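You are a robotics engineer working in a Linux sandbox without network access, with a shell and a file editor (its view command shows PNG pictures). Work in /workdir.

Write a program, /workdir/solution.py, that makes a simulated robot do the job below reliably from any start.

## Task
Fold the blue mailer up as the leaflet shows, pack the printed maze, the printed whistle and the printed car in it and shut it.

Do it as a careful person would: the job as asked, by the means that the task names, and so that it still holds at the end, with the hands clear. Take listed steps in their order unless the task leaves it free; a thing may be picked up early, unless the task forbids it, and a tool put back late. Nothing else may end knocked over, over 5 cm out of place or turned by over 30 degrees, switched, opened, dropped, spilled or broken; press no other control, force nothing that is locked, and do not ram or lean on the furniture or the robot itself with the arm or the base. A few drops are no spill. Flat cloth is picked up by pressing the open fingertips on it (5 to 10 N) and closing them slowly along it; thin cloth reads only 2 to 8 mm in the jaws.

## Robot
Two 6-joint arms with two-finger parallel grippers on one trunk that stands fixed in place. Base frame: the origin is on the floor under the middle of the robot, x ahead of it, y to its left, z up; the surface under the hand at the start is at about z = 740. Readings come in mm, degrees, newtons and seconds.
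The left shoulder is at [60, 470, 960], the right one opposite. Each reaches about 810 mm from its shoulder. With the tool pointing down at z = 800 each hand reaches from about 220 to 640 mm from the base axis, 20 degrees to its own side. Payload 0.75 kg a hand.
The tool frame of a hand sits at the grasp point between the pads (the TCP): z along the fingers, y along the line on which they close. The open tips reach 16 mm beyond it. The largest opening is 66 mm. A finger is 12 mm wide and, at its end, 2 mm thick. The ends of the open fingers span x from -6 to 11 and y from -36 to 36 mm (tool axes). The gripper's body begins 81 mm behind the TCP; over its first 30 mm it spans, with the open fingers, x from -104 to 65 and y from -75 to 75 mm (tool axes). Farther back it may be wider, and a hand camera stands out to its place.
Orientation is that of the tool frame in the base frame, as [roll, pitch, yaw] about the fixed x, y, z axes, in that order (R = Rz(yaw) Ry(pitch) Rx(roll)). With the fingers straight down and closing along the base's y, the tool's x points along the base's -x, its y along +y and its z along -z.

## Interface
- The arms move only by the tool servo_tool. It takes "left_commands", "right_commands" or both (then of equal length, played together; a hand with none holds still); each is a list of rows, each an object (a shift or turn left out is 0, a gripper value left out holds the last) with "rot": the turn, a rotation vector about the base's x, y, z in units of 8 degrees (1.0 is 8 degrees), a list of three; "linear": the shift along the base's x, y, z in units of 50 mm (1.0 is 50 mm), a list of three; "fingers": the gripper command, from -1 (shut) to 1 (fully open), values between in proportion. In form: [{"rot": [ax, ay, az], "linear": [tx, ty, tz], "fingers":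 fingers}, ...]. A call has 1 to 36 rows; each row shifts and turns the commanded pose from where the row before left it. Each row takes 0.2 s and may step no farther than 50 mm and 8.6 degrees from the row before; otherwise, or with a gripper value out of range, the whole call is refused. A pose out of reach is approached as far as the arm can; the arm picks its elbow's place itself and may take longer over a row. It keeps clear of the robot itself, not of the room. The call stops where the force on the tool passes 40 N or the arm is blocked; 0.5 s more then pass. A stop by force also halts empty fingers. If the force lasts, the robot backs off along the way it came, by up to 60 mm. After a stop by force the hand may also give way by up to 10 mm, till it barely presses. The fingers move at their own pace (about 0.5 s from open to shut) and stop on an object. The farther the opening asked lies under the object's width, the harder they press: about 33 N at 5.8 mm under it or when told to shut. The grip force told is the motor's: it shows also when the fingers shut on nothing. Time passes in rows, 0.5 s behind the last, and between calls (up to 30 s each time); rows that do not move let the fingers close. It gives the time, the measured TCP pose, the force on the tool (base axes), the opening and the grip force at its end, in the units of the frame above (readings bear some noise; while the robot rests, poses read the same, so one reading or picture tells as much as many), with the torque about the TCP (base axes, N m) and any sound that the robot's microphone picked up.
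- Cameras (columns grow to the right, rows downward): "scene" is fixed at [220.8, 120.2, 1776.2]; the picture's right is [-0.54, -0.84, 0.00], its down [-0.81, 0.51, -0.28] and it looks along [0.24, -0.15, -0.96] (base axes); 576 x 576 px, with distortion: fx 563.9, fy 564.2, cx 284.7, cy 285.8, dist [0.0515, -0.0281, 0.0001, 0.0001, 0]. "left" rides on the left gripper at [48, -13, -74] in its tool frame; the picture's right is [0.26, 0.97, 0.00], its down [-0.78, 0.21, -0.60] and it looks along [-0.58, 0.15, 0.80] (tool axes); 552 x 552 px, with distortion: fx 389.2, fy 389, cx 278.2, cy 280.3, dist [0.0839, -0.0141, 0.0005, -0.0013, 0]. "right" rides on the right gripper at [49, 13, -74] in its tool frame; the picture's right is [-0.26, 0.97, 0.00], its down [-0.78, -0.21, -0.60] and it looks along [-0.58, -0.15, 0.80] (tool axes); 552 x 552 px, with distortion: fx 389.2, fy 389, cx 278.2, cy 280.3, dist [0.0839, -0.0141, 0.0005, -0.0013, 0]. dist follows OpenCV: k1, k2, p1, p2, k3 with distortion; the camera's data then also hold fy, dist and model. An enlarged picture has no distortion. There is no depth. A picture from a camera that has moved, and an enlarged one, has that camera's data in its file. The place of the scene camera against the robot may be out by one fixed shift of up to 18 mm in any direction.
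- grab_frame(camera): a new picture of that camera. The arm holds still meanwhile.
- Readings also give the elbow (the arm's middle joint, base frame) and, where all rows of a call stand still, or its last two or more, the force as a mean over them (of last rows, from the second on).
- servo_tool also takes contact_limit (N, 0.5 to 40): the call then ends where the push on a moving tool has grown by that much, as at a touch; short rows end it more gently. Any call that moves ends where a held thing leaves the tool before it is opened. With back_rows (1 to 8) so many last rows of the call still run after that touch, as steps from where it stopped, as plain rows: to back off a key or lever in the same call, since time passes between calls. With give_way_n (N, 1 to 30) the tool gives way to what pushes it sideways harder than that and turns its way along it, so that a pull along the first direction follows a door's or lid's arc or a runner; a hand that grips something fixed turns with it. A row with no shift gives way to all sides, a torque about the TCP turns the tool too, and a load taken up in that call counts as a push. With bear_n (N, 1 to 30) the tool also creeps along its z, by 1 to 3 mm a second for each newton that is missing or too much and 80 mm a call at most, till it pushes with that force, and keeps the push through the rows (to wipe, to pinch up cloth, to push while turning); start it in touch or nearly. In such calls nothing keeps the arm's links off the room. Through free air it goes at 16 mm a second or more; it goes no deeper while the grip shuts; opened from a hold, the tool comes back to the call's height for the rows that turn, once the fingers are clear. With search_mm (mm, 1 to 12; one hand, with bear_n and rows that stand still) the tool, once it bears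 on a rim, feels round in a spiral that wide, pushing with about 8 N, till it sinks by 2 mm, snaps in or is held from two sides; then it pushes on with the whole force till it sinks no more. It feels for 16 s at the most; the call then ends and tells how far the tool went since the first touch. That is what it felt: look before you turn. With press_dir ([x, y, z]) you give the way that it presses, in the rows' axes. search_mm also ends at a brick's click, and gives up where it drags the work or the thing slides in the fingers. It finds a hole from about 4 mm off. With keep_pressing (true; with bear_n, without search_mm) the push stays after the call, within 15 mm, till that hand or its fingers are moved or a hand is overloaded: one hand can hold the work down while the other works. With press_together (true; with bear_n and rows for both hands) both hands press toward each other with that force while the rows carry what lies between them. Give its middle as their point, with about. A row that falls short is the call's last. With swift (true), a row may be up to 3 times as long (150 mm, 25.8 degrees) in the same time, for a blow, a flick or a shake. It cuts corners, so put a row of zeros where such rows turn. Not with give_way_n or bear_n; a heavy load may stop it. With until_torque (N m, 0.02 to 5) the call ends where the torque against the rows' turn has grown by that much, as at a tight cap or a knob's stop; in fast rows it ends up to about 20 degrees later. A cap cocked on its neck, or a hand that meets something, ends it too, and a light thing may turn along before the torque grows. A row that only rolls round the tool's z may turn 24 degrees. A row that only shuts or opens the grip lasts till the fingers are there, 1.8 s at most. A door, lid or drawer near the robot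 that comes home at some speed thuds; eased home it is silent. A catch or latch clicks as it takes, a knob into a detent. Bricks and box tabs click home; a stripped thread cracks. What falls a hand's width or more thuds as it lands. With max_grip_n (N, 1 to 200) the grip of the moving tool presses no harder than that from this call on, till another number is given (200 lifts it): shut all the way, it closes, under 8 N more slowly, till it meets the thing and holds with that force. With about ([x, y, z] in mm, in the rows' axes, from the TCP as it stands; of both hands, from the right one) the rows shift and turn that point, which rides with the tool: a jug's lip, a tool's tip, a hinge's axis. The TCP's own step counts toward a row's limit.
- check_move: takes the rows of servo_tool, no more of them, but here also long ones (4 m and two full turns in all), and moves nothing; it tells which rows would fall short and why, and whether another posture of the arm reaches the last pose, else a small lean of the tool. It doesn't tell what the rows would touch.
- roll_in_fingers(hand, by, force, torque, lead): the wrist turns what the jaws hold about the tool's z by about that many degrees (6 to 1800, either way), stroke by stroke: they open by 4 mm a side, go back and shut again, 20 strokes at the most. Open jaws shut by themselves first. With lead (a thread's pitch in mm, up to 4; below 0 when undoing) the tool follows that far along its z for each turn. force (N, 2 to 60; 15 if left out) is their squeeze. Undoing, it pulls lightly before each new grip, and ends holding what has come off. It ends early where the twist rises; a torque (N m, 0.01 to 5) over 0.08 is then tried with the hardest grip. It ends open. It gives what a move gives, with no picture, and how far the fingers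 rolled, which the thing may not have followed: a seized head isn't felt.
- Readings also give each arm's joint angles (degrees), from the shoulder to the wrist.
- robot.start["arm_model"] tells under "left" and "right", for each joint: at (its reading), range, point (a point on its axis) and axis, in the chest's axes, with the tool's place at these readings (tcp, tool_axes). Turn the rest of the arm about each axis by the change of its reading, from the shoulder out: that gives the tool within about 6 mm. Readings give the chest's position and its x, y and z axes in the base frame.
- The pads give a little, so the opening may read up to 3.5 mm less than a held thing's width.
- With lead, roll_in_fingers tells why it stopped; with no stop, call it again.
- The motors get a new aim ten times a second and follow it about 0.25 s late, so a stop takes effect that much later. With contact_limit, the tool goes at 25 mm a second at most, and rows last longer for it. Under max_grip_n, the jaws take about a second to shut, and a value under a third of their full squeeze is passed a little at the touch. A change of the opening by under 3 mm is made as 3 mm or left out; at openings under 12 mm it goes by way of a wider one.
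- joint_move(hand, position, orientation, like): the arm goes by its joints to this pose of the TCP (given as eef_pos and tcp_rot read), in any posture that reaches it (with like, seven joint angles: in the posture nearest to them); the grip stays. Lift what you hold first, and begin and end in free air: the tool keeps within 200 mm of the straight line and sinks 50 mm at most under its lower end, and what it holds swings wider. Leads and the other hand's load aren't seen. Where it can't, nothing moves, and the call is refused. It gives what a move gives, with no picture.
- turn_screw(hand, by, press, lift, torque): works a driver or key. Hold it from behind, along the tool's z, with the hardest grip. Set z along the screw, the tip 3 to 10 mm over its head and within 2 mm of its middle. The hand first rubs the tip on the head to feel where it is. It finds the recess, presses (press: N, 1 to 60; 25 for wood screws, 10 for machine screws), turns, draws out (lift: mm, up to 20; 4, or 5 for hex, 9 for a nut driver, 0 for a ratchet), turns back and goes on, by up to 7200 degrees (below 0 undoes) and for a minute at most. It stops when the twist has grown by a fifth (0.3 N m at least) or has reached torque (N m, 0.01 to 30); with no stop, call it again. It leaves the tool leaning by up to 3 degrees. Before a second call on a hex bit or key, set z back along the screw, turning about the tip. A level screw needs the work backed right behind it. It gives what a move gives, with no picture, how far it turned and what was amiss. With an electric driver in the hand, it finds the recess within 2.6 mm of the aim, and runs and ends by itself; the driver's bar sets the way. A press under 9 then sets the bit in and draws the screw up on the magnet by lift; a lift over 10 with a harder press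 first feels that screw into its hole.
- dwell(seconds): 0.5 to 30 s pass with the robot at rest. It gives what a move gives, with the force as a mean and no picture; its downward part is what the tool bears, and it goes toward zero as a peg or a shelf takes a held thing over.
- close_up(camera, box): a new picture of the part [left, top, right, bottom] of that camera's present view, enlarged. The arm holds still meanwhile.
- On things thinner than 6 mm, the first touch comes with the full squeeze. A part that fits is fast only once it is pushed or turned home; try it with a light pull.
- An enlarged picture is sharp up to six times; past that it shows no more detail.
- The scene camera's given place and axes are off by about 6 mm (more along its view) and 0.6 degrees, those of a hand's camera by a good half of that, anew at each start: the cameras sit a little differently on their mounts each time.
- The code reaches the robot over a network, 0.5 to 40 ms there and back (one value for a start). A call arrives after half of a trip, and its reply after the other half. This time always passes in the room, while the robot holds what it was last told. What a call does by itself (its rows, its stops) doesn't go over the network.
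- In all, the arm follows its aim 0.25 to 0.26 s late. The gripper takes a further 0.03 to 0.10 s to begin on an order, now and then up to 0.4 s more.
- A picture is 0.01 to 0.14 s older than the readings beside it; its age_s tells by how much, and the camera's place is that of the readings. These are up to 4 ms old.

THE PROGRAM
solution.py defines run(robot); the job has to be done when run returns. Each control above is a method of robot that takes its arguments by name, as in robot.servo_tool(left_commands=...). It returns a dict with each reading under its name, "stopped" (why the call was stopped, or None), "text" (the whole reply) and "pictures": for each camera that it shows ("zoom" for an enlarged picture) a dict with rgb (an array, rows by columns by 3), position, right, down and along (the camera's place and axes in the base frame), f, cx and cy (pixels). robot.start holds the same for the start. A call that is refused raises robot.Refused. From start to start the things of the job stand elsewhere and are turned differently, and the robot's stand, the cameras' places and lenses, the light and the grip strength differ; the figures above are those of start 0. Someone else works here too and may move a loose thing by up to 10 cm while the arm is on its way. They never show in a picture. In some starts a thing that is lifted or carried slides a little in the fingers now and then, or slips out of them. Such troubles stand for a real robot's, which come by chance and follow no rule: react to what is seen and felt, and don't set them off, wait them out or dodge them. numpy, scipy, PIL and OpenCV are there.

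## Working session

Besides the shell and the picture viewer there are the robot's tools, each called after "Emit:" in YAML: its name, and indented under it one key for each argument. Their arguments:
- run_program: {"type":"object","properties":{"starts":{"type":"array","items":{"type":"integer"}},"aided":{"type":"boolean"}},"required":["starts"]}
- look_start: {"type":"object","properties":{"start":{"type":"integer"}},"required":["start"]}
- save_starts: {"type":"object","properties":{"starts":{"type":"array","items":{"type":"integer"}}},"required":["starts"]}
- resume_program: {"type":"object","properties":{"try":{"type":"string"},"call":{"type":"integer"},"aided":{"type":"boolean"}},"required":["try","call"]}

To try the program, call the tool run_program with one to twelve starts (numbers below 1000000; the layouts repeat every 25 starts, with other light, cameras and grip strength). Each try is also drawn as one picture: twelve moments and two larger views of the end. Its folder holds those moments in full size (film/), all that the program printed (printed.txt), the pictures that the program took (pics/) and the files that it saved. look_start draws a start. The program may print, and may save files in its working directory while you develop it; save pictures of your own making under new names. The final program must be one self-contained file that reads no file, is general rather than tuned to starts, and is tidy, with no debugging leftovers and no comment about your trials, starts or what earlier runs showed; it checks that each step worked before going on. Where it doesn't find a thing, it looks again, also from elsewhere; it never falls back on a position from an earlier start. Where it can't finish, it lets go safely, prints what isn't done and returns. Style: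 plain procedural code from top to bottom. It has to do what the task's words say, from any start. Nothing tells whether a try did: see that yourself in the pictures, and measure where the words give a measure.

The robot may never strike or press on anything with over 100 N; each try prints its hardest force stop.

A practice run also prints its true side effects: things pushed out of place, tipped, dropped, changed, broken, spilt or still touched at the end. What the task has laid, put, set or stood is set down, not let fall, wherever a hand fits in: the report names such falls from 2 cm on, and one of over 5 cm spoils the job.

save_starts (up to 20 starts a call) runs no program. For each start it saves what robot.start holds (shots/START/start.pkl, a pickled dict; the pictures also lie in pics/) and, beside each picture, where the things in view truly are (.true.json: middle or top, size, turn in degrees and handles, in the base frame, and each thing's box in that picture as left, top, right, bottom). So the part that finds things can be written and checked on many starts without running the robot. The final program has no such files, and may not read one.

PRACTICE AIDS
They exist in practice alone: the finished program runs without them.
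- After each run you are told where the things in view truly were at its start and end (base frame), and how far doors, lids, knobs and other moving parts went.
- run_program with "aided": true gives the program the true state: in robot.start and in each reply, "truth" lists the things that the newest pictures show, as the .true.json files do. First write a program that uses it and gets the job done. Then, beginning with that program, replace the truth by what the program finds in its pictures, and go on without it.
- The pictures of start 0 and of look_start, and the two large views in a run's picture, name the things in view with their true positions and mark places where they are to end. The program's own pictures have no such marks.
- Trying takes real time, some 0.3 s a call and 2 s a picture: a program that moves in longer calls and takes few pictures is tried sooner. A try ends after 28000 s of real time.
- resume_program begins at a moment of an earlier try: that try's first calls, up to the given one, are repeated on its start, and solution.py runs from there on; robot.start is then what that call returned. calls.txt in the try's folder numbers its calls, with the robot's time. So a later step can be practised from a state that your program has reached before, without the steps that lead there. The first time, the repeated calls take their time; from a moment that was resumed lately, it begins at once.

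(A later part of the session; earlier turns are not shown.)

```bash
cd /workdir && cat src/4_fold.py
```

```text
# ---------------------------------------------------------------- holding and sliding the mailer

# Where a hand presses the mailer on the table: place, leaning, jaws, force. The open ones straddle the front wall.
HOLDS = {
    'lid': ((190, 68, CARD), (36, 5, 90), 0, 20),
    'floor': ((-28, 45, CARD), (28, 0, 90), 0, 18),
    'inner wall': ((0, 205, CARD), (15, 0, 180), 0, 15),
    'mid floor': ((0, 22, CARD), (32, 5, -20), 0, 21),
    'outer wall': ((30, 150, CARD), (30, 0, 180), 0, 24),
    'tray': ((-62, 45, CARD), (8, -5, 102), OPEN, 24),
    'under tuck': ((-74, 20, CARD), (8, -1, 90), OPEN, 22),
    'wall top': ((-10, 88, HEIGHT + 5), (71, 0, 180), 0, 11),  # with the back of a finger: its tip would dig in
}
MOST_FORCE = 33  # the reading includes the joints' friction, and the robot stops at 40
LID_JAWS = 44


def in_base(hand, direction):
    """A direction in a hand's own box coordinates, in the base frame."""
    return S.box[:3, :3] @ np.multiply(direction, [1, SIDE[hand], 1])


def touching(tips, width):
    """The pose raised so that the lowest corner of the fingertips is at the height their middle had."""
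    return up(tips, 5.5 * abs(tips[2, 0]) + (width / 2 + 1) * abs(tips[2, 1]))


def settle(hand, direction):
    """Take the place where the hand came to rest along a direction as its goal; return how far short that is."""
    short = np.clip(held_back(hand, direction), -5, 16)
    S.goal[hand] = shift(-short * direction) @ S.goal[hand]
    return short


def bear(hand, force):
    """Push down with a force, or as near to it as the reading allows."""
    stay(hand, push=-0.7 * force * Z)
    spare = MOST_FORCE - norm(S.reading[hand + '_ft_force'])
    stay(hand, push=-min(force, 0.7 * force + spare / 1.3) * Z)


def bear_down(hand, tips, force):
    go(hand, [up(tips, 10)])
    go(hand, [tips], 4)
    stay(hand, push=-10 * Z)
    settle(hand, -Z)
    bear(hand, force)


def let_go():
    if S.holder:
        hand = S.holder
        retreat(hand)
        park(hand)


def hold(hand, name):
    """Press the mailer down with one hand, and see with the other that it has stayed where it was."""
    if (S.holder, S.hold) == (hand, name):
        return
    if S.holder == hand:
        retreat(hand)
    let_go()
    park(OTHER[hand])
    place, leaning, width, force = HOLDS[name]
    tips = touching(at(hand, place, leaning), width)
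    entry = [up(tips, 80)]
    if name == 'under tuck':
        entry.insert(0, shift(in_base(hand, (-26, 0, 25))) @ entry[0])
    fly(hand, entry[0], width)
    S.holder, S.hold = hand, name
    go(hand, entry)
    bear_down(hand, tips, force)
    before = S.box
    look(OTHER[hand])
    if not is_at(before, 12, 4):
        raise Setback('the mailer has moved')


def is_at(goal, distance=8, angle=2.5):
    return all(np.less(gap(S.box, goal), (distance, angle)))


def drag_way(hand, spots, goal):
    """Fingertip poses that take one of the spots along as the mailer slides to the goal."""
    for out in (20, 35):
        for u, w in spots:
            way = [touching(pose(tilt(hand, out, 0, 180), apply(blend(S.box, goal, share), [u, SIDE[hand] * w, CARD])), 0)
                   for share in np.linspace(0, 1, 9)]
            if all(reachable(hand, up(tips, height), 6) and 252 < tips[0, 3] < 520 for tips in way for height in (0, 60)):
                return way
    return None


def drag(goal, spots):
    """Slide the mailer toward the goal with a fingertip of each hand pressed on it."""
    let_go()
    for share in (1, 0.5, 0.25):
        ways = {hand: drag_way(hand, spots, blend(S.box, goal, share)) for hand in SIDE}
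        if all(ways.values()) and all(a[1, 3] - b[1, 3] > 135 for a, b in zip(ways['left'], ways['right'])):
            break
    else:
        raise Setback('no spots to drag the mailer by')
    for hand, way in ways.items():
        fly(hand, up(way[0], 60), 0)
    pushes = {}
    for hand, way in ways.items():
        bear_down(hand, way[0], 7)
        ways[hand] = straight_way(S.goal[hand], [up(tips, S.goal[hand][2, 3] - tips[2, 3]) for tips in way[1:]], 8)
        pushes[hand] = -7 * Z + 5 * unit(way[-1][:3, 3] - way[0][:3, 3])
    S.box = blend(S.box, goal, share)
    for hand in SIDE:
        S.trail[hand] = [up(S.goal[hand], 60)]
    play(ways, pushes=pushes)
    play({hand: straight_way(S.goal[hand], [up(S.goal[hand], 8), up(S.goal[hand], 60)], 12) for hand in SIDE})
    for hand in SIDE:
        S.trail[hand] = []
    park('left')


def pull(goal):
    """Slide the mailer to the goal by its standing front wall."""
    let_go()
    park('left')
    start, tips = S.box, S.box @ panel_frame('front') @ pose(axes(U + 0.2 * V, -V), [-WALL_U - HEIGHT + 16, -42, 0])
    fly('right', back(tips, 60), 40)
    go('right', [tips], 10)
    stay('right', 4, jaws=0)
    S.box = goal
    go('right', [blend(start, goal, share) @ inv(start) @ tips for share in np.linspace(0, 1, 7)[1:]], 8)
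    stay('right', 3, jaws=40)
    go('right', [back(S.goal['right'], 60)])


def slide(goal):
    if S.angles['front'] > 70:
        pull(goal)
    else:
        on_lid = [(90, 115), (180, 100), (90, 70)] if S.angles['back'] < 5 else []
        drag(goal, on_lid + [(-10, 140), (-10, 200)])
    look('right')


# ---------------------------------------------------------------- the folds
# A crease keeps about 0.6 of the angle that it is bent to, so each fold goes well past its aim and waits there.

def pry(hand, hinge, outward, length, leaning, top, force):
    """Tip a flap up off the table by pushing a fingertip on its cut edge; the other hand leans against the push."""
    outward, root = in_base(hand, outward), at(hand, hinge, leaning)

    def edge(radius, angle=0, height=0):
        return finger_at(shift(radius * (cos(angle) * outward + sin(angle) * Z) + height * Z) @ root, outward)

    def toward_hinge(tips):
        return force * unit(root[:3, 3] - finger_at(tips, -outward)[:3, 3])

    fly(hand, edge(length + 8, 0, 45), OPEN)
    go(hand, [edge(length + 7, 0, 8)], 12)
    go(hand, [edge(length + 7)], 3)
    stay(hand, push=-5 * Z)
    root, length = up(root, settle(hand, -Z)), length - 2
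    holder, weight = S.holder, S.push[S.holder]
    play({hand: straight_way(S.goal[hand], [edge(length)] * 3, 2), holder: [S.goal[holder]]},
         pushes={hand: lambda tips: -force * outward * np.clip(1 - gap(tips, edge(length))[0] / 8, 0, 0.7) - Z,
                 holder: weight + 0.55 * force * outward})
    rising = np.r_[sweep(0, 4, 0.6), sweep(4, top, 5.5)]  # slowly at first, until the tip has slid up to the edge
    go(hand, [edge(length, angle) for angle in rising], 9, push=toward_hinge)
    dwell(6)
    play({hand: [edge(length + 3, top)], holder: [S.goal[holder]]}, pushes={holder: weight})
    go(hand, [edge(length + 17, top), edge(length + 30, top, 30)], 8)


def pry_wing():
    hold('left', 'lid')
    pry('right', (195, WING_W, 0), V, 56.5, (8, 0, 180), 42, 10)
    S.angles['right wing'] = 17


def behind_lid(angle, w, radius=130, slope=25, offset=0):
    """The open right hand from the side, its lower finger on the outer face of the back wall and lid."""
    def along(a):
        return cos(a) * U + sin(a) * Z

    rolled = min(angle, 92)
    z = cos(slope) * V - sin(slope) * Z
    y = unit(along(rolled + 90) - z * (along(rolled + 90) @ z))
    x = np.cross(y, z) * -np.sign(np.cross(y, z) @ along(rolled))
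    finger = np.array([WALL_U, -w, CARD / 2]) + radius * along(angle) + (offset - 2) * along(angle + 90)
    return S.box @ pose(axes(z, x), finger + OPEN / 2 * y)


def lift_lid():
    """Reach under the raised wing and bend the back wall half way up, so that the lid clears the leaflet."""
    hold('left', 'floor')
    fly('right', behind_lid(0, 165, slope=33, offset=50), OPEN)
    go('right', [behind_lid(0, 160, slope=33, offset=10)], 12)
    go('right', [behind_lid(angle, w, slope=slope, offset=offset) for angle, w, slope, offset in (
        (0, 135, 33, 8), (0, 115, 33, 7), (4, 105, 33, 0), (8, 95, 33, -3), (14, 85, 28, -6))], 4)
    go('right', [behind_lid(angle, 75) for angle in sweep(14, 90, 5)], 10)
    dwell(15)
    go('right', [behind_lid(angle, 75) for angle in (75, 60, 45)] + [behind_lid(43, 180)], 12)
    S.angles['back'] = 45


def next_peak(name, first, aim):
    """How far to bend a crease: first at the first go, and then farther by what it has stayed short of the aim."""
    S.peaks[name] = first if name not in S.peaks else S.peaks[name] + np.clip((aim - S.angles[name]) / 0.9, 0, 6)
    return S.peaks[name]


def fold_back():
    hold('left', 'inner wall')
    start, peak = S.angles['back'] - 8, next_peak('back', 148, 88)

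    def place(angle, w=72):
        return behind_lid(angle, w, np.interp(angle, [50, 100], [130, 88]))

    fly('right', up(place(start, 190), 50), OPEN)
    go('right', [place(start, 180), place(start)], 12)
    go('right', [place(angle) for angle in sweep(start, peak, 5)], 12)
    dwell(25)
    go('right', [behind_lid(angle, 74, 88) for angle in sweep(peak, 82, 14)] + [behind_lid(82, 190, 88)], 12)
    S.angles['back'] = 88


def pry_front():
    hold('left', 'mid floor')
    pry('right', (-WALL_U, 22, 0), -U, HEIGHT, (15, 7, 90), 42, 10)
    S.angles['front'] = 15


def before_front(angle, w, yaw, width, steepest, away=0):
    """The right hand astride the front wall, its near finger on the outer face just under the edge."""
    lean = np.interp(angle, [30, 100], [10, steepest])
    along, inward = -cos(angle) * U + sin(angle) * Z, sin(angle) * U + cos(angle) * Z
    overlap = -sin(lean + 6) * U + cos(lean + 6) * Z if angle < 84 - lean else along
    finger = np.array([-WALL_U - away, w, CARD / 2]) + HEIGHT * along - CARD / 2 * inward - 14 * overlap
    tips = pose(turn(-lean * V) @ tilt('right', 0, 0, yaw), [finger[0], -w, max(finger[2], 6)])
    return S.box @ finger_at(tips, -U, width)


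def bend_front(peak, seconds, rest, **grip):
    start = S.angles['front']
    fly('right', up(before_front(start, away=12, **grip), 55), grip['width'])
    go('right', [before_front(start, away=12, **grip)], 10)
    for first, last in ((start, (start + peak) / 2), ((start + peak) / 2, peak)):
        inward = in_base('right', (sin((first + last) / 2), 0, cos((first + last) / 2)))
        go('right', [before_front(angle, **grip) for angle in sweep(first, last, 5)], 6, push=2.5 * inward)
    if peak > 135:
        stay('right', push=-10 * Z)  # the ears now lie on the side walls and have to give
    dwell(seconds)
    go('right', [before_front(angle, **grip) for angle in sweep(peak, rest - 11, 6)], 8)
    go('right', [up(before_front(rest - 13, **grip), 55)], 12)
    S.angles['front'] = rest


def lift_front():
    hold('left', 'mid floor')
    bend_front(90, 1, 43, w=52, yaw=90, width=OPEN, steepest=15)


def fold_front():
    hold('left', 'outer wall')
    bend_front(next_peak('front', 150, 89), 25, 88, w=20, yaw=109, width=40, steepest=25)


def fold_ear(hand, end):
    """Sweep an ear in with the shut fingers, low down so that its wall is not tipped back."""
    hold(OTHER[hand], 'outer wall' if hand == 'right' else 'tray')
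    name, e = f'{hand} {end} ear', 1 if end == 'back' else -1

    def place(angle, height, away=0):
        if end == 'back':
            leaning = (50, np.interp(angle, [20, 130], [-10, 10]), np.interp(angle, [100, 135], [20, 0]))
        else:
            leaning = (50, np.interp(angle, [110, 150], [10, 3]), 160)
        along, outward = np.array([-e * sin(angle), cos(angle), 0]), np.array([e * cos(angle), sin(angle), 0])
        return at(hand, np.array([e * WALL_U, EAR_W, height]) + 43 * along + (5 + away) * outward, leaning)

    start, peak = S.angles[name] - 6, min(next_peak(name, 148, 88), 156)
    fly(hand, up(back(place(start, 19, 12), 70), 10), 0)
    go(hand, [place(start, 19, 12)], 12)
    go(hand, [place(angle, np.interp(angle, [60, 148], [19, 17])) for angle in sweep(start, peak, 11)], 6)
    dwell(15)
    go(hand, [place(angle, 17) for angle in sweep(peak, 82, 16)], 8)
    go(hand, [back(place(82, 19, 3), 90)])
    S.angles[name] = 88


def straighten(end):
    """Nudge the front or back wall upright again; folding its ears leaves it leaning out."""
    hold('right', 'tray')
    if end == 'back':
        start, finish = (at('left', (u, 118, 125), (75, -10, 110)) for u in (108, 56))
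    else:
        start, finish = (at('left', (u, 62, 45), (10, 20, 150)) for u in (-86, -62))
    fly('left', back(start, 50), 0)
    go('left', [start], 12)
    go('left', [finish], 8 if end == 'back' else 4)
    go('left', [blend(finish, start, 0.6), back(blend(finish, start, 0.6), 60)], 12)
    S.angles[end] = 88


def flatten_wing(hand):
    """Bend a lid wing back out of the way of the side wall that has to pass it."""
    hold(OTHER[hand], 'tray')
    name = hand + ' wing'
    peak = S.peaks['flat wing'] = S.peaks.get('flat wing', -21) - 6

    def place(angle, away=0):
        point = apply(panel_frame(name, {name: angle}), [LID_U + 55, SIDE[hand] * (WING_W + 44), 5 + away])
        return at(hand, point * [1, SIDE[hand], 1], (75, 15, 110))

    start = place(S.angles[name], 15)
    fly(hand, back(start, 50), 0)
    go(hand, [start], 12)
    go(hand, [place(angle) for angle in sweep(S.angles[name], peak, 8)], 6)
    dwell(8)
    go(hand, [place(0, 12), back(place(0, 12), 60)], 10)
    S.angles[name] = 0


def pry_side(hand):
    hold(OTHER[hand], 'tray')
    pry(hand, (-18, WALL_W + 65.2, 0), V, 70.9, (8, 0, 180), 36, 9)
    S.angles[hand + ' inner'] = 14


def lift_side(hand):
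    """Slide the lower finger under the raised inner wall to the outer wall, and bend that half way up."""
    hold(OTHER[hand], 'tray')

    def hook(w, z, slope=35):
        return finger_at(at(hand, (-10, WALL_W + w, z), (90 - slope, 0, 180)), -Z)

    def lifting(angle):
        return hook(57 * cos(angle) + 2.5 * sin(angle), CARD / 2 + 57 * sin(angle) - 2.5 * cos(angle),
                    np.interp(angle, [18, 90], [35, 50]))

    fly(hand, hook(170, 45, 45), OPEN)
    go(hand, [hook(155, 12)], 8)
    go(hand, [hook(w, z) for w, z in ((142, 7), (125, 6), (95, 8), (80, 10), (68, 14), (58, 18))], 4)
    for first, last in ((20, 55), (55, 90)):
        inward = in_base(hand, (0, -sin((first + last) / 2), cos((first + last) / 2)))
        go(hand, [lifting(angle) for angle in sweep(first, last, 5)], 6, push=2 * inward)
    dwell(15)
    go(hand, [lifting(angle) for angle in sweep(90, 48, 6)], 8)
    go(hand, [back(lifting(48), 90)])
    S.angles[hand + ' outer'] = 50


def roll_side(hand):
    """Push the side up and curl its inner wall over the ears with the inner finger, then pinch the double wall."""
    hold(OTHER[hand], 'tray')
    inward = in_base(hand, -V)

    def inner_finger(w, z, out, width=OPEN):
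        yaw = -np.interp(w, [0, 70], [0, 19])
        return finger_at(at(hand, (-10, WALL_W + w, z), (out, 0, yaw)), inward, width)

    def curling(angle, radius, offset=0):
        return offset - 3 - radius * sin(angle), 66.7 + radius * cos(angle)

    def astride(angle):
        out, yaw, below = (np.interp(angle, [50, 90], ends) for ends in ([27, 8], [-28, 0], [7, 18]))
        place = (-10, WALL_W + HEIGHT * cos(angle) + 3, HEIGHT * sin(angle) - below)
        return finger_at(at(hand, place, (out, 0, yaw)), -inward, 54)

    if S.angles[hand + ' top'] > 30:  # curled once already: take it between the fingers where it has sprung back to
        start = S.angles[hand + ' outer'] - 7
        fly(hand, back(astride(start), 80), 54)
        go(hand, [astride(start)], 10)
        go(hand, [astride(angle) for angle in sweep(start, 90, 5)], 6)
    else:
        fly(hand, inner_finger(105, 130, 8), OPEN)
        go(hand, [inner_finger(100, 88, 10)], 12)
        go(hand, [inner_finger(w, z, 12) for w, z in ((78, 86), (50, 87), (25, 88), (0, 88))]
           + [inner_finger(*curling(angle, radius), 12 - angle / 22)  # close to the upper crease, so that it gives first
              for angle, radius in ((20, 22), (40, 22), (60, 22), (75, 24), (90, 34))], 5)
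    S.angles.update({hand + ' outer': 52, hand + ' top': 54, hand + ' inner': 35})  # as it would spring back
    way_out(hand, over_side(hand))
    for angle, width in ((105, 56), (120, 50), (135, 42), (150, 32)):
        go(hand, [inner_finger(*curling(angle, 48, -2), 8, width)], 4, width)
    if any(pinch_side(hand, force) for force in (13, 13, 18, 10)):
        S.angles.update({hand + ' outer': 90, hand + ' top': 82, hand + ' inner': 98})
        seat_tabs(hand)
    else:
        stay(hand, 3, jaws=OPEN, max_grip_n=200)
        go(hand, [over_side(hand)])


def over_side(hand):
    return at(hand, (-10, 90, 127), (0, 0, 0))


def pinch_side(hand, force):
    """Pinch the double wall lightly and draw the hand up: that lifts the tabs over the floor to their slots."""
    def pinching(width, z):
        return at(hand, (-10, 90 - (width - 9) / 2, z), (width / 6, 0, 0))

    go(hand, [pinching(30, 15)], 5, 30)
    go(hand, [pinching(22, 15)] * 3, 5, 0, max_grip_n=force)
    go(hand, [pinching(19, 21), pinching(9, 34)], 2)
    stay(hand)
    return opening(hand) < 12


def seat_tabs(hand):
    """Push the pinching fingers down the double wall: that draws the tabs into their slots."""
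    way_out(hand, over_side(hand))
    settle(hand, Z)
    clicks = S.clicks
    for grip, force in ((22, 20), (30, 25)):
        if S.clicks < clicks + 2:
            stay(hand, 3, jaws=0, max_grip_n=grip)
            go(hand, [up(S.goal[hand], -3)], 2, push=-8 * Z)
            bear(hand, force)
            settle(hand, Z)
    stay(hand)
    stay(hand, 3, jaws=33, max_grip_n=200)
    go(hand, [over_side(hand)])


def latch_side(hand, pinch_first):
    """Press the back of a finger on the top of a double wall so that its tabs click home."""
    hold(OTHER[hand], 'tray')
    if pinch_first:
        fly(hand, over_side(hand), 33)
        go(hand, [at(hand, (-10, 90, 30), (1.5, 0, 0))], 12)
        seat_tabs(hand)
    tips = at(hand, (-10, 76, HEIGHT + 6), (61, 5, 5))
    fly(hand, up(tips, 45), 0)
    bear_down(hand, tips, 18)
    retreat(hand)


def fold_tuck():
    """Pinch the tuck flap from the side and roll the hand."""
    hold('left', 'under tuck')

    def grip(angle):
        return S.box @ panel_frame('tuck', {'tuck': angle}) @ pose(axes(V, U), [TUCK_U + 38, -57, 0])

    start, peak = S.angles['tuck'], min(next_peak('tuck', 115, 62), 125)
    fly('right', back(grip(start), 60), 40)
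    go('right', [grip(start)], 10)
    stay('right', 4, jaws=0)
    go('right', [grip(angle) for angle in sweep(start, peak, 6)], 25)
    dwell(3)
    go('right', [grip(angle) for angle in sweep(peak, 0.55 * peak, 6)], 25)
    stay('right', 3, jaws=40)
    go('right', [back(grip(0.55 * peak), 60)])
    S.angles['tuck'] = 0.55 * peak


def fold_wing(hand):
    hold(OTHER[hand], 'under tuck')
    name = hand + ' wing'

    def place(angle, away=0):
        point = apply(panel_frame(name, {name: angle}), [LID_U + 50, SIDE[hand] * (WING_W + 44), -5 - away])
        return at(hand, point * [1, SIDE[hand], 1], (70, np.interp(angle, [0, 160], [10, 25]), 0))

    start, peak = S.angles[name] - 15, min(next_peak(name, 160, 94), 168)
    fly(hand, back(place(start, 5), 70), 0)
    go(hand, [place(start, 5)], 12)
    go(hand, [place(angle) for angle in sweep(start, peak, 8)], 7)
    dwell(15)
    go(hand, [place(angle) for angle in sweep(peak, 85, 12)], 9)
    go(hand, [back(place(85), 70)])
    S.angles[name] = 94


def over_lid(angle, radius, near, finger):
    """The right hand with its near or far finger at an angle and radius from the lid's hinge."""
    hinge = apply(panel_frame('back'), LID_U * U)
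    tips = at('right', hinge + radius * np.array([-sin(angle), 0, cos(angle)]), (15, near, 96))
    return finger_at(tips, in_base('right', finger * U), LID_JAWS)


def close_lid():
    """Take the corner of lid and tuck between the fingers, which keeps the tuck bent, and swing it into the box."""
    hold('left', 'wall top')

    def guiding(angle):
        return over_lid(angle, 107, np.interp(angle, [21, 87], [0, 25]), -1)

    start = S.angles['back'] + S.angles['lid'] - 67
    fly('right', shift(in_base('right', (0, 18, 65))) @ guiding(start), LID_JAWS)
    go('right', [up(guiding(start), 30)], 12)
    go('right', [guiding(start)] + [guiding(angle) for angle in sweep(start, 86, 4.5)], 5,
       push=in_base('right', (1, 0, -3)))
    press_lid(71)


def reseat_lid():
    hold('left', 'wall top')
    start = min(S.angles['back'] + S.angles['lid'] - 94, 84)
    fly('right', up(pressing_lid(start), 45), LID_JAWS)
    go('right', [pressing_lid(start)], 8)
    press_lid(start)


def pressing_lid(angle):
    return over_lid(angle - 1.5, np.interp(angle, [70, 80, 90], [72, 84, 88]), np.interp(angle, [70, 90], [24, 5]), 1)


def press_lid(start):
    go('right', [pressing_lid(angle) for angle in sweep(start, 90, 3)], 4, push=-3 * Z)
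    stay('right', push=-7 * Z)
    dwell(20)
    go('right', [up(pressing_lid(90), 70)], 8)
    S.angles.update(lid=91, tuck=88)
    let_go()
```

```bash
cd /workdir && cat src/2_motion.py && cat src/6_main.py
```

```text
# ---------------------------------------------------------------- arms

UPPER_ARM, ELBOW_BEND, FOREARM, WRIST_TO_TIP, TCP_TO_TIP = 305.94, 11.31, 300.0, 216.0, 16.0
JOINT_LOW = np.array([-175, -104, 2, -175, 12, -175])  # the wrist stays bent one way, clear of its singularity
JOINT_HIGH = np.array([175, 70, 178, 175, 126, 175])
JOINT_PLAY = np.array([0.2, 0.62, 0.38, 0.2, 0.3, 0.27])  # degrees by which friction holds an unloaded joint back
JOINT_SAG = np.array([0, 0.18, 0.08, 0.55, 0, 0])  # degrees for each N m of the arm's weight
JOINT_STIFFNESS = np.array([1.9, 4.2, 4.0, 0.6, 1.3, 0.3])  # N m for each degree


def shoulder(hand):
    return np.array([60, 470.0 * SIDE[hand], 960])


def chain(hand, q):
    """Pose of the fingertips, and the points and axes of the six joints."""
    s, base = SIDE[hand], shoulder(hand)
    waist = turn(-s * q[0] * Z)
    elbow = base + UPPER_ARM * (waist @ turn((q[1] + ELBOW_BEND) * V))[:, 2]
    forearm = waist @ turn((q[1] + q[2]) * V)
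    wrist = elbow + FOREARM * forearm[:, 2]
    rolled = forearm @ turn(-s * q[3] * Z)
    tool = rolled @ turn(q[4] * V) @ turn(-s * q[5] * Z)
    return (pose(tool, wrist + WRIST_TO_TIP * tool[:, 2]), np.array([base, base, elbow, wrist, wrist, wrist]),
            np.array([-s * Z, waist[:, 1], waist[:, 1], -s * forearm[:, 2], rolled[:, 1], -s * tool[:, 2]]))


def forward(hand, q):
    return chain(hand, q)[0]


def inverse(hand, tips):
    """Joint angles for a pose of the fingertips, or for the nearest that the arm stretches to."""
    s = SIDE[hand]
    wrist = tips[:3, 3] - WRIST_TO_TIP * tips[:3, 2] - shoulder(hand)
    reach = np.clip(norm(wrist), 20, UPPER_ARM + FOREARM - 0.5)
    at_shoulder = np.degrees(np.arccos((UPPER_ARM ** 2 + reach ** 2 - FOREARM ** 2) / (2 * UPPER_ARM * reach)))
    at_wrist = np.degrees(np.arccos((FOREARM ** 2 + reach ** 2 - UPPER_ARM ** 2) / (2 * FOREARM * reach)))
    slope = bearing([wrist[2], norm(wrist[:2])])
    rest = (turn(bearing(wrist) * Z) @ turn((slope + at_wrist) * V)).T @ tips[:3, :3]
    return np.array([-s * bearing(wrist), slope - at_shoulder - ELBOW_BEND, at_wrist + at_shoulder + ELBOW_BEND,
                     -s * bearing(rest[:2, 2]), bearing([rest[2, 2], norm(rest[:2, 2])]),
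                     -s * bearing([-rest[2, 0], rest[2, 1]])])


def reachable(hand, tips, margin=0):
    q = inverse(hand, tips)
    stretch = norm(tips[:3, 3] - WRIST_TO_TIP * tips[:3, 2] - shoulder(hand))
    return (stretch < UPPER_ARM + FOREARM - 0.5 - margin
            and (q > JOINT_LOW + margin).all() and (q < JOINT_HIGH - margin).all())


def give(hand, q, push):
    """How far each joint yields to the arm's weight and to pushing with the fingertips."""
    tips, points, spin = chain(hand, q)
    weight = np.cross(spin, apply(tips, -106 * Z) - points)[:, 2]
    weight[1] += np.cross(spin[1], points[2] + points[3] / 2 - 1.5 * points[1])[2]
    weight[2] += np.cross(spin[2], (points[3] - points[2]) / 2)[2]
    return (JOINT_SAG * 8.83 * weight + np.cross(spin, tips[:3, 3] - points) @ push / JOINT_STIFFNESS) / 1000


def read_pose(hand):
    rotation = Rotation.from_euler('xyz', S.reading[hand + '_tcp_rot'], degrees=True).as_matrix()
    return back(pose(rotation, S.reading[hand + '_eef_pos']), -TCP_TO_TIP)


def true_pose(hand):
    return forward(hand, inverse(hand, read_pose(hand)) + S.offsets[hand])


def opening(hand):
    return S.reading[hand + '_width']


def call(control, **arguments):
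    try:
        reply = getattr(S.robot, control)(**arguments)
    except S.robot.Refused as refusal:
        raise Setback(str(refusal))
    if 'left_eef_pos' in reply:
        S.reading = {key: value for key, value in reply.items() if key != 'pictures'}
    S.clicks += str(reply.get('heard', '')).count('click')
    return reply


def dwell(seconds):
    call('dwell', seconds=seconds)


def jump(hand, tips):
    """Go by the robot's own planner; this also makes the commanded pose known."""
    q = inverse(hand, tips) - S.offsets[hand]
    tcp = back(forward(hand, q), TCP_TO_TIP)
    call('joint_move', hand=hand, position=tcp[:3, 3].tolist(), like=np.insert(q, 2, 0).tolist(),
         orientation=Rotation.from_matrix(tcp[:3, :3]).as_euler('xyz', degrees=True).tolist())
    S.command[hand], S.goal[hand], S.drift[hand], S.trail[hand] = tcp, true_pose(hand), np.zeros(6), []
    S.unsure.discard(hand)


def straight_way(start, stops, step):
    way = []
    for stop in stops:
        distance, angle = gap(start, stop)
        count = max(1, int(np.ceil(max(distance / step, angle / 6) - 1e-3)))
        way += [blend(start, stop, (i + 1) / count) for i in range(count)]
        start = stop
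    return way


def joint_way(hand, start, stops):
    way, q = [], inverse(hand, start)
    for stop in stops:
        change = inverse(hand, stop) - q
        poses = [forward(hand, q + share * change) for share in np.linspace(0, 1, 9)]
        distance, angle = 8 * np.max([gap(a, b) for a, b in zip(poses, poses[1:])], 0)
        count = int(max(distance / 35, angle / 7, abs(change).max() / 10)) + 1
        way += [forward(hand, q + (i + 1) / count * change) for i in range(count)]
        q = q + change
    return way


def servo_rows(hand, way, widths, push):
    """Rows that make the soft arm follow the way; each aims ahead by what the joints will yield."""
    rows, q = [], inverse(hand, S.goal[hand])
    for tips, width in zip(way, widths):
        q, before = inverse(hand, tips), q
        S.drift[hand] = np.clip(S.drift[hand] + (q - before) / 0.08, -1, 1)
        S.push[hand] = push(tips) if callable(push) else push
        friction = (JOINT_PLAY + 0.45 * abs(give(hand, q, 0 * Z))) * S.drift[hand]
        aim = q - S.offsets[hand] + friction + give(hand, q, S.push[hand])
        last, command = S.command[hand], back(forward(hand, aim), TCP_TO_TIP)
        distance, angle = gap(last, command)
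        command = blend(last, command, 1 / max(1, distance / 49, angle / 8.4))
        rows.append({'linear': ((command[:3, 3] - last[:3, 3]) / 50).tolist(),
                     'rot': (turn_vector(command[:3, :3] @ last[:3, :3].T) / 8).tolist()})
        if width is not None:
            rows[-1]['fingers'] = float(2 * width / OPEN - 1)
        S.command[hand], S.goal[hand] = command, tips
        S.trail[hand].append(tips)
    return rows


def play(ways, jaws=None, pushes=None, **options):
    """Run one pose a row with one hand or both. jaws: the opening, one for all rows or one for each."""
    for hand, way in ways.items():
        if not all(reachable(hand, tips) for tips in way):
            raise Setback('out of reach')
    count, pushes = max(len(way) for way in ways.values()), dict(pushes or {})
    ways = {hand: way + way[-1:] * (count - len(way)) for hand, way in ways.items()}
    widths = jaws if isinstance(jaws, list) else [jaws] * count
    working, first = list(ways), 0
    while first < count:
        part = slice(first, first + 36)
        rows = {hand + '_commands': servo_rows(hand, way[part], widths[part] if hand in working else [None] * 36,
                                               pushes.get(hand, 0 * Z)) for hand, way in ways.items()}
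        stopped = call('servo_tool', **rows, **options)['stopped']
        if not stopped:
            first += 36
            continue
        for hand in SIDE:  # a stop drops the commands of both hands
            q = inverse(hand, read_pose(hand))
            S.command[hand] = back(forward(hand, q + 0.75 * give(hand, q, 0 * Z)), TCP_TO_TIP)
            S.unsure.add(hand)
        row = re.search(r'row (\d+).*left the tool', stopped)
        if not row:
            S.goal = {hand: true_pose(hand) for hand in SIDE}
            raise Setback(stopped)
        first = min(first + int(row.group(1)), count - 1)  # card slipping between the fingers is no reason to halt
        for hand in set(SIDE) - set(ways):
            ways[hand], pushes[hand] = [S.goal[hand]] * count, S.push.get(hand, 0 * Z)


def go(hand, stops, step=15, jaws=None, push=0 * Z, **options):
    """Move through the stops on straight lines, step mm a row."""
    play({hand: straight_way(S.goal[hand], stops, step)}, jaws, {hand: push}, **options)


def stay(hand, rows=2, **options):
    go(hand, [S.goal[hand]] * rows, **options)


def held_back(hand, direction):
    """How far the hand has stayed behind its goal along a direction, as when it touches something."""
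    return (S.goal[hand][:3, 3] - true_pose(hand)[:3, 3]) @ direction


# ---------------------------------------------------------------- free ways

def loft(sections, step):
    """Surface points of a body given by sections (distance behind the fingertips, x from, x to, y from, y to)."""
    points = []
    for a, b in zip(sections, sections[1:]):
        layers = np.linspace(a, b, int((b[0] - a[0]) / step) + 2)
        for number, (depth, x0, x1, y0, y1) in enumerate(layers):
            points += [(x, y, -depth) for x in np.linspace(x0, x1, int((x1 - x0) / step) + 2)
                       for y in np.linspace(y0, y1, int((y1 - y0) / step) + 2)
                       if number in (0, len(layers) - 1) or x in (x0, x1) or y in (y0, y1)]
    return np.array(points)


def block(near, far, *section):
    return loft([(near, *section), (far, *section)], 10)


FINGER = loft([(0, -5, 6, 0, 2), (50, -24, 15, 5, 24), (72, -32, 25, 7, 26.5), (90, -25, 20, 5, 27)], 6)
HAND_BODY = np.r_[block(90, 118, -22, 18, -77, 77), block(118, 216, -30, 28, -32, 32),
                  block(110, 157, -120, -65, -25, 25), block(118, 150, -65, -22, -20, 20)]
HAND_CAMERA = np.r_[block(84, 110, 37, 61, -12, 12), block(98, 108, 18, 37, -4, 4)]
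TUBE = np.array([(30 * cos(a), 30 * sin(a), length) for a in range(0, 360, 36) for length in range(-25, 300, 20)])
CLUTTER_TOP = TABLE + 22
TRUNK_FRONT, TRUNK_MIDDLE, TRUNK_HALF = 175, 860, 30
LEAFLET_X = 615


def arm_cloud(hand, tips, width):
    """Points all over a hand and its forearm; without the fingers if width is None."""
    finger = FINGER[:0] if width is None else FINGER + width / 2 * V
    points = chain(hand, inverse(hand, tips))[1]
    return np.r_[apply(tips, np.r_[finger, finger * [1, -1, 1], HAND_BODY, HAND_CAMERA - 13 * SIDE[hand] * V]),
                 apply(pose(axes(points[2] - points[3], V + Z), points[3]), TUBE)]


def obstacles(hand):
    other = OTHER[hand]
    return cKDTree(np.r_[card_cloud(), arm_cloud(other, S.goal[other], opening(other))])


def clearance(hand, tips, width, tree, far=0):
    """Room between the arm and the mailer, the other arm, the trunk, the leaflet and the things on the table.

    far: the x of a toy that the hand is after; the table is known to be free that far out.
    """
    if not reachable(hand, tips):
        return -100
    points = arm_cloud(hand, tips, width)
    x, z = points[:, 0], points[:, 2]
    trunk = np.hypot(np.maximum(x - TRUNK_FRONT, 0), np.maximum(abs(z - TRUNK_MIDDLE) - TRUNK_HALF, 0))
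    leaflet = max(LEAFLET_X, far + 40) - x + (z - TABLE) / 5
    return min(tree.query(points, distance_upper_bound=40)[0].min(), trunk.min(), leaflet.min(), z.min() - CLUTTER_TOP, 40)


DETOURS = [(0, 0, 0), (0, 60, 40), (-50, 60, 60), (0, 130, 70), (-50, 140, 100), (0, 200, 100), (-100, 260, 60)]


def fly(hand, target, jaws=None, far=0):
    """Go through free air, by a detour to the hand's own side if need be."""
    tree, start = obstacles(hand), S.goal[hand]
    width = max(opening(hand), jaws or 0)
    wanted = min(24, *(clearance(hand, tips, width, tree, far) - 2 for tips in (start, target)))
    detours = [shift(np.multiply(detour, [1, SIDE[hand], 1])) for detour in DETOURS]
    best, best_way = min(5, max(wanted - 4, -10)), None
    for i, j in sorted(np.ndindex(len(detours), len(detours)), key=sum):
        stops = [detours[i] @ start] * (i > 0) + [detours[j] @ target] * (j > 0) + [target]
        if not all(reachable(hand, stop) for stop in stops):
            continue
        way, room = joint_way(hand, start, stops), 40
        for tips in way:
            room = min(room, clearance(hand, tips, width, tree, far))
            if room <= best:
                break
        if room > best:
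            best, best_way = room, way
            if room >= wanted:
                break
    if best_way is None:
        raise Setback('no free way')
    play({hand: best_way}, jaws)
    if gap(true_pose(hand), target)[0] > 8:  # the robot has shifted the command to keep clear of itself
        jump(hand, target)
    S.trail[hand] = [target]


def tilt(hand, out, near, yaw):
    """Orientation of a hand that leans to its own side by out and toward the robot by near.

    At yaw 0 its camera faces the robot, at 90 its own side, at 180 the far side of the table.
    """
    s = SIDE[hand]
    return turn([-s * out, -near, 0]) @ axes(-Z, np.array([cos(yaw), -s * sin(yaw), 0]))


def at(hand, place, leaning):
    """Pose from a hand's own box coordinates (u, w, z) and its (out, near, yaw)."""
    return S.box @ pose(tilt(hand, *leaning), np.multiply(place, [1, SIDE[hand], 1]))


def finger_at(tips, side, width=OPEN):
    """The pose that puts the finger on the given side of the hand where the middle of the tips was."""
    return tips @ shift(-np.sign(tips[:3, 1] @ side) * width / 2 * V)


def rest_pose(hand):
    return pose(tilt(hand, 0, 0, 180), [360, 340 * SIDE[hand], 930])


def fly_out(hand, target, jaws=None):
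    """Fly to a pose well clear of everything; there the commanded pose is made known again if a stop has lost it."""
    fly(hand, target, jaws)
    if hand in S.unsure:
        jump(hand, target)


def park(hand):
    if gap(S.goal[hand], rest_pose(hand))[0] > 40 or hand in S.unsure:
        fly_out(hand, rest_pose(hand))


def way_out(hand, tips):
    """From here on, the hand is to leave the work straight to this pose rather than the way it came."""
    S.trail[hand] = [tips, S.goal[hand]]


def retreat(hand):
    """Leave the work back along the way that led into it."""
    trail, S.trail[hand] = S.trail[hand], []
    if len(trail) > 1:
        nearest = int(np.argmin([sum(gap(S.goal[hand], tips)) for tips in trail]))
        go(hand, trail[nearest::-1], 20)
    S.trail[hand] = []
    if S.holder == hand:
        S.holder = None


# ---------------------------------------------------------------- the job

FLAT_PLACE = flat_pose(298, -100, 0)  # the flat blank clears the leaflet here
WORK_PLACE = flat_pose(395, -100, 0)  # here the hands have room in front of the mailer
PACKING_PLACE = flat_pose(395, -15, 0)  # here the left hand reaches into it


def recover():
    """Bring both hands out of the work, empty, to where they rest."""
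    with suppress(Setback):
        put_back()
    for hand in sorted(SIDE, key=lambda hand: hand == S.holder):
        for leave in (release, retreat, park):
            with suppress(Setback):
                leave(hand)


def release(hand):
    if S.reading[hand + '_gripper_force'] > 5 and opening(hand) > 1:
        stay(hand, 3, jaws=min(opening(hand) + 20, OPEN), max_grip_n=200)


def attempt(action, *arguments):
    try:
        action(*arguments)
    except Setback:
        recover()


def bring_to(place, distance=8, angle=2.5):
    S.place = place
    for _ in range(5):
        if not is_at(place, distance, angle):
            attempt(slide, place)


def work(what, done, action, hand=None, ranges=None, tries=4):
    """Repeat an action until the pictures show its result. hand looks at the mailer after each go."""
    for _ in range(tries):
        if done():
            return
        if S.place is not None:
            bring_to(S.place, 14, 4)
        attempt(action)
        if hand:
            attempt(look, hand, ranges)
    if not done():
        raise GiveUp(what)


def bent(name, least):
    return lambda: S.angles[name] >= least


def begin(robot):
    S.robot, S.reading = robot, robot.start
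    S.offsets, S.slack, S.drift = ({hand: np.zeros(6) for hand in SIDE} for _ in range(3))
    S.given_mount = {hand: inv(read_pose(hand)) @ camera_pose(robot.start['pictures'][hand]) for hand in SIDE}
    S.mount = dict(S.given_mount)
    S.command, S.goal, S.push, S.trail, S.bare_view, S.toys, S.peaks = ({} for _ in range(7))
    S.unsure = set()
    S.angles = dict.fromkeys(NAMES[1:], 0.0)
    S.holder = S.hold = S.place = None
    S.clicks, S.carrying = 0, False
    for hand in SIDE:
        jump(hand, rest_pose(hand))


def clear_table():
    for name in TOY_WIDTH:
        work(f'the {name} could not be moved out of the way', lambda: name in S.toys and is_waiting(name),
             lambda: set_aside(name), tries=5)
    park('left')


def place_blank():
    look('right')
    bring_to(FLAT_PLACE)


def start_back_wall():
    def action():
        if S.angles['right wing'] > 14:
            lift_lid()
        else:
            pry_wing()

    work('the back wall could not be raised', bent('back', 28), action, 'right',
         {'back': (0, 70), 'right wing': (-5, 45)}, tries=12)
    bring_to(WORK_PLACE)


def raise_back_wall():
    work('the back wall does not stand', bent('back', 84), fold_back, 'right',
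         {'back': (30, 110), 'right back ear': (-35, 15), 'left back ear': (-35, 15)})


def raise_front_wall():
    def action():
        if S.angles['front'] > 8:
            lift_front()
        else:
            pry_front()

    work('the front wall could not be raised', bent('front', 28), action, 'right', {'front': (0, 70)}, tries=12)
    work('the front wall does not stand', bent('front', 84), fold_front, 'right',
         {'front': (20, 110), 'right front ear': (-35, 15), 'left front ear': (-35, 15)})


def fold_ears(hand):
    for end in ('back', 'front'):
        name = f'{hand} {end} ear'
        work(f'the {name} is not folded in', bent(name, 72), lambda: fold_ear(hand, end), hand,
             {end: (65, 100), name: (-30, 120)})


def side_bend(hand):
    return sum(S.angles[hand + ' ' + part] for part in ('outer', 'top', 'inner'))


def fold_side(hand):
    outer, clicks, presses = hand + ' outer', S.clicks, itertools.count()

    def start():
        if side_bend(hand) > 10:
            lift_side(hand)
        else:
            pry_side(hand)

    def finish():
        if S.angles[outer] < 80:
            roll_side(hand)
        else:
            latch_side(hand, pinch_first=next(presses) > 0)

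    if hand == 'left':
        for end in ('back', 'front'):
            work(f'the {end} wall leans out', bent(end, 84), lambda: straighten(end), hand, {end: (65, 100)})
    else:
        work('the right wing is in the way', lambda: S.angles['right wing'] < 4, lambda: flatten_wing(hand), hand,
             {'right wing': (-25, 30)})
    work(f'the {hand} side could not be raised', bent(outer, 30), start, hand,
         {outer: (0, 100), hand + ' inner': (-5, 110)}, tries=12)
    work(f'the tabs of the {hand} side did not click home', lambda: S.angles[outer] >= 80 and S.clicks >= clicks + 2,
         finish, hand, {outer: (30, 100)}, tries=7)


def pack_toys():
    bring_to(PACKING_PLACE)
    for name in TOY_SLOT:
        work(f'the {name} is not packed', lambda: is_packed(name), lambda: pack(name), tries=6)
    look('left')


def fold_lid_flaps():
    work('the tuck flap is not folded', bent('tuck', 52), fold_tuck, 'right', {'tuck': (0, 100)})
    for hand in ('right', 'left'):
        work(f'the {hand} wing is not folded', bent(hand + ' wing', 88), lambda: fold_wing(hand), hand,
             {hand + ' wing': (-10, 120)})


def shut_lid():
    def action():
        if S.angles['back'] + S.angles['lid'] > 155:
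            reseat_lid()
        else:
            close_lid()

    flaps = ('tuck', 'left wing', 'right wing')
    work('the lid stays open', lambda: S.angles['back'] + S.angles['lid'] >= 175, action, 'right',
         {'lid': (0, 98), **dict.fromkeys(flaps, (0, 120))}, tries=3)
    park('right')
    for name in flaps:
        if S.angles[name] < 70:
            raise GiveUp(f'the {name} is not inside')


STEPS = [('find the mailer', calibrate),
         ('clear room for it', clear_table),
         ('lay it straight', place_blank),
         ('start the back wall', start_back_wall),
         ('raise the back wall', raise_back_wall),
         ('raise the front wall', raise_front_wall),
         ('fold the right ears in', lambda: fold_ears('right')),
         ('fold the left ears in', lambda: fold_ears('left')),
         ('roll the left side in', lambda: fold_side('left')),
         ('roll the right side in', lambda: fold_side('right')),
         ('pack the toys', pack_toys),
         ('fold the flaps of the lid', fold_lid_flaps),
         ('shut the lid', shut_lid)]


def run(robot):
    begin(robot)
    for number, (_, step) in enumerate(STEPS):
        try:
            step()
        except (GiveUp, Setback) as reason:
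            recover()
            print(f'Stopped because {reason}. Not done:', ', '.join(name for name, _ in STEPS[number:]))
            return
    print('The mailer is folded, packed and shut.')
```

```bash
cd /workdir && cat exp/x1.py && cat src/harness.py
```

```text
def _top():
    t=_d.S['truth']['blue mailer left wall top'];return np.array(t['centre']),_truth()[1]['left top']
def _x():
    hand='left';let_go();park('right');look('right');park('right')
    for lean,w in GEOM:
        for force in FORCES:
            tips=at(hand,(-10,w,HEIGHT+6+(lean-71)/6),(lean,0,180))
            fly(hand,up(tips,45),0);bear_down(hand,tips,force);dwell(30)
            F=S.reading['left_ft_force'];T=inv(_truth()[0])@true_pose(hand);a=_top()
            go(hand,[up(S.goal[hand],14)],5);b=_top()
            stuck=b[0][2]>a[0][2]+3
            say('lean',lean,'w',w,'force',force,'F',np.round(F),'tip',T[:3,3],'top %.0f'%a[1],'STUCK' if stuck else '',b[0])
            if stuck: return
            go(hand,[up(tips,45)])
STEPS[12]=('x',_x)
GEOM=[(81,86.5),(78,87.5),(71,88)];FORCES=(8,14,20,26)


# ======== dev harness
import sys,pickle,copy,time,traceback;sys.path.insert(0,'/workdir')
import dev as _d
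np.set_printoptions(precision=1,suppress=True,linewidth=220)
H=SimpleNamespace(n=0,out=None,log=[],snaps={},views=[],shown={},t0=time.time(),near={})
_d.S.update(truth={},n=0)
def say(*a):
    if H.out is None: H.out=open('out.txt','w')
    print(*a,file=H.out,flush=True)
def _short(n):
    p=n.split()
    if p[0] not in SIDE: return n
    return {'front ear':'earF','back ear':'earB'}.get(' '.join(p[1:]),p[1])+p[0][0].upper()
def _truth():
    if 'blue mailer' not in _d.S['truth']: return None,{}
    A=_d.ang();return _d.box(),{n:A.get(_short(n),0) for n in NAMES[1:]}
_call=call
def call(control,**k):
    o=_call(control,**k);H.n+=1;_d.S['n']=H.n;_d.note(o);B,A=_truth()
    if o.get('heard'): say('   ',H.n,'heard',o['heard'])
    if o.get('stopped'): say('   ',H.n,'STOP',o['stopped'],[f.name for f in traceback.extract_stack() if f.name not in('call','play','go')][-2:])
    hs=[h for h in SIDE if h+'_commands' in k]
    H.log.append(dict(n=H.n,name=control,by=[f.name for f in traceback.extract_stack()[:-1] if f.name not in('call','play','go','stay','<lambda>','wrapped','dwell')][-1],hands=hs,rows=len(k[hs[0]+'_commands']) if hs else 0,B=B,A=A,
        read={a:b for a,b in S.reading.items() if a not in('pictures','truth','arm_model')},goal=dict(S.goal),cmd=dict(S.command),drift=dict(S.drift),off=dict(S.offsets),true={h:true_pose(h) for h in SIDE},box=getattr(S,'box',None),
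        toys={a[8:]:(t['centre'],t.get('yaw'),t.get('tilt')) for a,t in _d.S['truth'].items() if a.startswith('printed')},age={a[12:]:H.n-t['n'] for a,t in _d.S['truth'].items()}))
    return o
_play=play
def play(ways,jaws=None,pushes=None,**k):
    by=[f.name for f in traceback.extract_stack() if f.name not in('play','go','stay')][-1]
    if by!='fly' and hasattr(S,'box'):
        from coll import clear
        F={_short(n):T for n,T in zip(NAMES,panel_frames(S.box,_truth()[1] or S.angles))};bad={}
        for h,w in ways.items():
            for m in range(len(w)-1,-1,-3):
                g=OTHER[h];T=ways[g][min(m,len(ways[g])-1)] if g in ways else S.goal[g]
                if not reachable(h,w[m]): say('    UNREACHABLE',by,h,w[m][:3,3],inverse(h,w[m]));break
                for a,b in clear(h,inverse(h,w[m]),opening(h),inverse(g,T),opening(g),F).items():
                    if b<(8 if 'other' in a or 'trunk' in a else 4): bad[h[0]+'.'+a]=min(b,bad.get(h[0]+'.'+a,99))
        if bad: say('    close',H.n+1,by,' '.join('%s=%.0f'%kv for kv in bad.items()))
    return _play(ways,jaws,pushes,**k)
_track=track
def track(views,ranges):
    before=(S.box,dict(S.angles));t=time.time();ok=_track(views,ranges);B,A=_truth();q=fit_quality(views,S.box,S.angles);txt=''
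    H.views.append(dict(n=H.n,ns=[v.n for v in views],before=before,ranges=ranges,cams=[v.camera for v in views],B=B,A=A,after=(S.box,dict(S.angles))))
    for n in NAMES[1:]:
        a=S.angles[n];b=A.get(n,a)
        if abs(b-H.shown.get(n,0))>1.5 or abs(a-b)>3.5: txt+=' %s=%.0f'%(_short(n),a)+('(%.0f)'%b if abs(a-b)>1.5 else '');H.shown[n]=b
    e=' e%.0f,%.0f,%.1f'%(*(inv(B)@S.box)[:2,3],bearing((inv(B)@S.box)[:2,0])) if B is not None else ''
    say('  ',H.n,'see' if ok else 'LOST','%.2f'%q[0],'%.0f,%.0f,%.1f'%(*S.box[:2,3],bearing(S.box[:2,0]))+e+txt);return ok
_hv=hand_view
def hand_view(h):
    v=_hv(h);v.n=H.n;return v
def _wrap(name,after=None):
    f=globals()[name]
    def wrapped(*a,**k):
        n=H.n
        if after is None: H.snaps['c%d'%n]=_snap();say(n,name,*[x for x in a if isinstance(x,(str,int))])
        try: r=f(*a,**k)
        except Setback as e: say('    SETBACK',H.n,name,e);raise
        if after: after(r,*a)
        return r
    globals()[name]=wrapped
for _n in 'drag pull pry_wing lift_lid fold_back pry_front lift_front fold_front fold_ear straighten flatten_wing pry_side lift_side roll_side latch_side fold_tuck fold_wing close_lid reseat_lid set_aside pack recover'.split(): _wrap(_n)
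_wrap('look',lambda *a:0)
_wrap('solve_calibration',lambda r,s:say('  cal misfit %.2f'%r,[len(v) for v in s.values()],*[S.offsets[h] for h in SIDE]))
def _toy(r,name):
    t=_d.S['truth'].get('printed '+name);say('  ',H.n,name,r.place.round(),'%.0f'%r.heading,np.round(r.size),*([t['centre'],t['yaw'],t.get('tilt')] if t else []))
_wrap('find_toy',_toy)
def _snap():
    return (H.n,dict(copy.deepcopy({k:({a:b for a,b in v.items() if a not in('pictures','truth')} if k=='reading' else v) for k,v in vars(S).items() if k not in('robot','bare_view')}),bare_view=S.bare_view),copy.deepcopy(_d.S['truth']))
def run(robot):
    first,last=RANGE
    if RESUME:
        import glob
        f=lambda r:np.r_[r['left_eef_pos'],r['right_eef_pos'],r['left_joint angles'],r['right_joint angles'],r['clock']]
        C=[(norm(f(v[1]['reading'])-f(robot.start)),d,str(k),v) for p in RESUME.split() for d in glob.glob('/workdir/runs/%s*/snaps.pkl'%p) for k,v in pickle.load(open(d,'rb')).items()]
        m,d,k,(n,st,tr)=min(C,key=lambda c:c[:3]);say('resumed',d.split('/')[-2],k,'mismatch %.1f'%m)
        vars(S).update(dict(push={},unsure=set(),carrying=False));vars(S).update(st);S.given_mount=S.mount;S.robot=robot;H.n=n;_d.S.update(truth=tr,n=n);H.shown=dict(S.angles)
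    else: _d.note(robot.start);begin(robot)
    try:
        for i in range(first,last+1):
            H.snaps[i]=_snap()
            say('== step',i,'call',H.n,'t %.0f real %.0f'%(S.reading['clock'],time.time()-H.t0))
            if i<min(last,len(STEPS)): STEPS[i][1]()
        print('ok')
    except (GiveUp,Setback) as e: say('GIVEUP',e);print('Not done:',e)
    except Exception: say(traceback.format_exc()[-900:]);print('crash')
    finally:
        pickle.dump(H.snaps,open('snaps.pkl','wb'));pickle.dump(H.log,open('log.pkl','wb'));pickle.dump(H.views,open('views.pkl','wb'))
```

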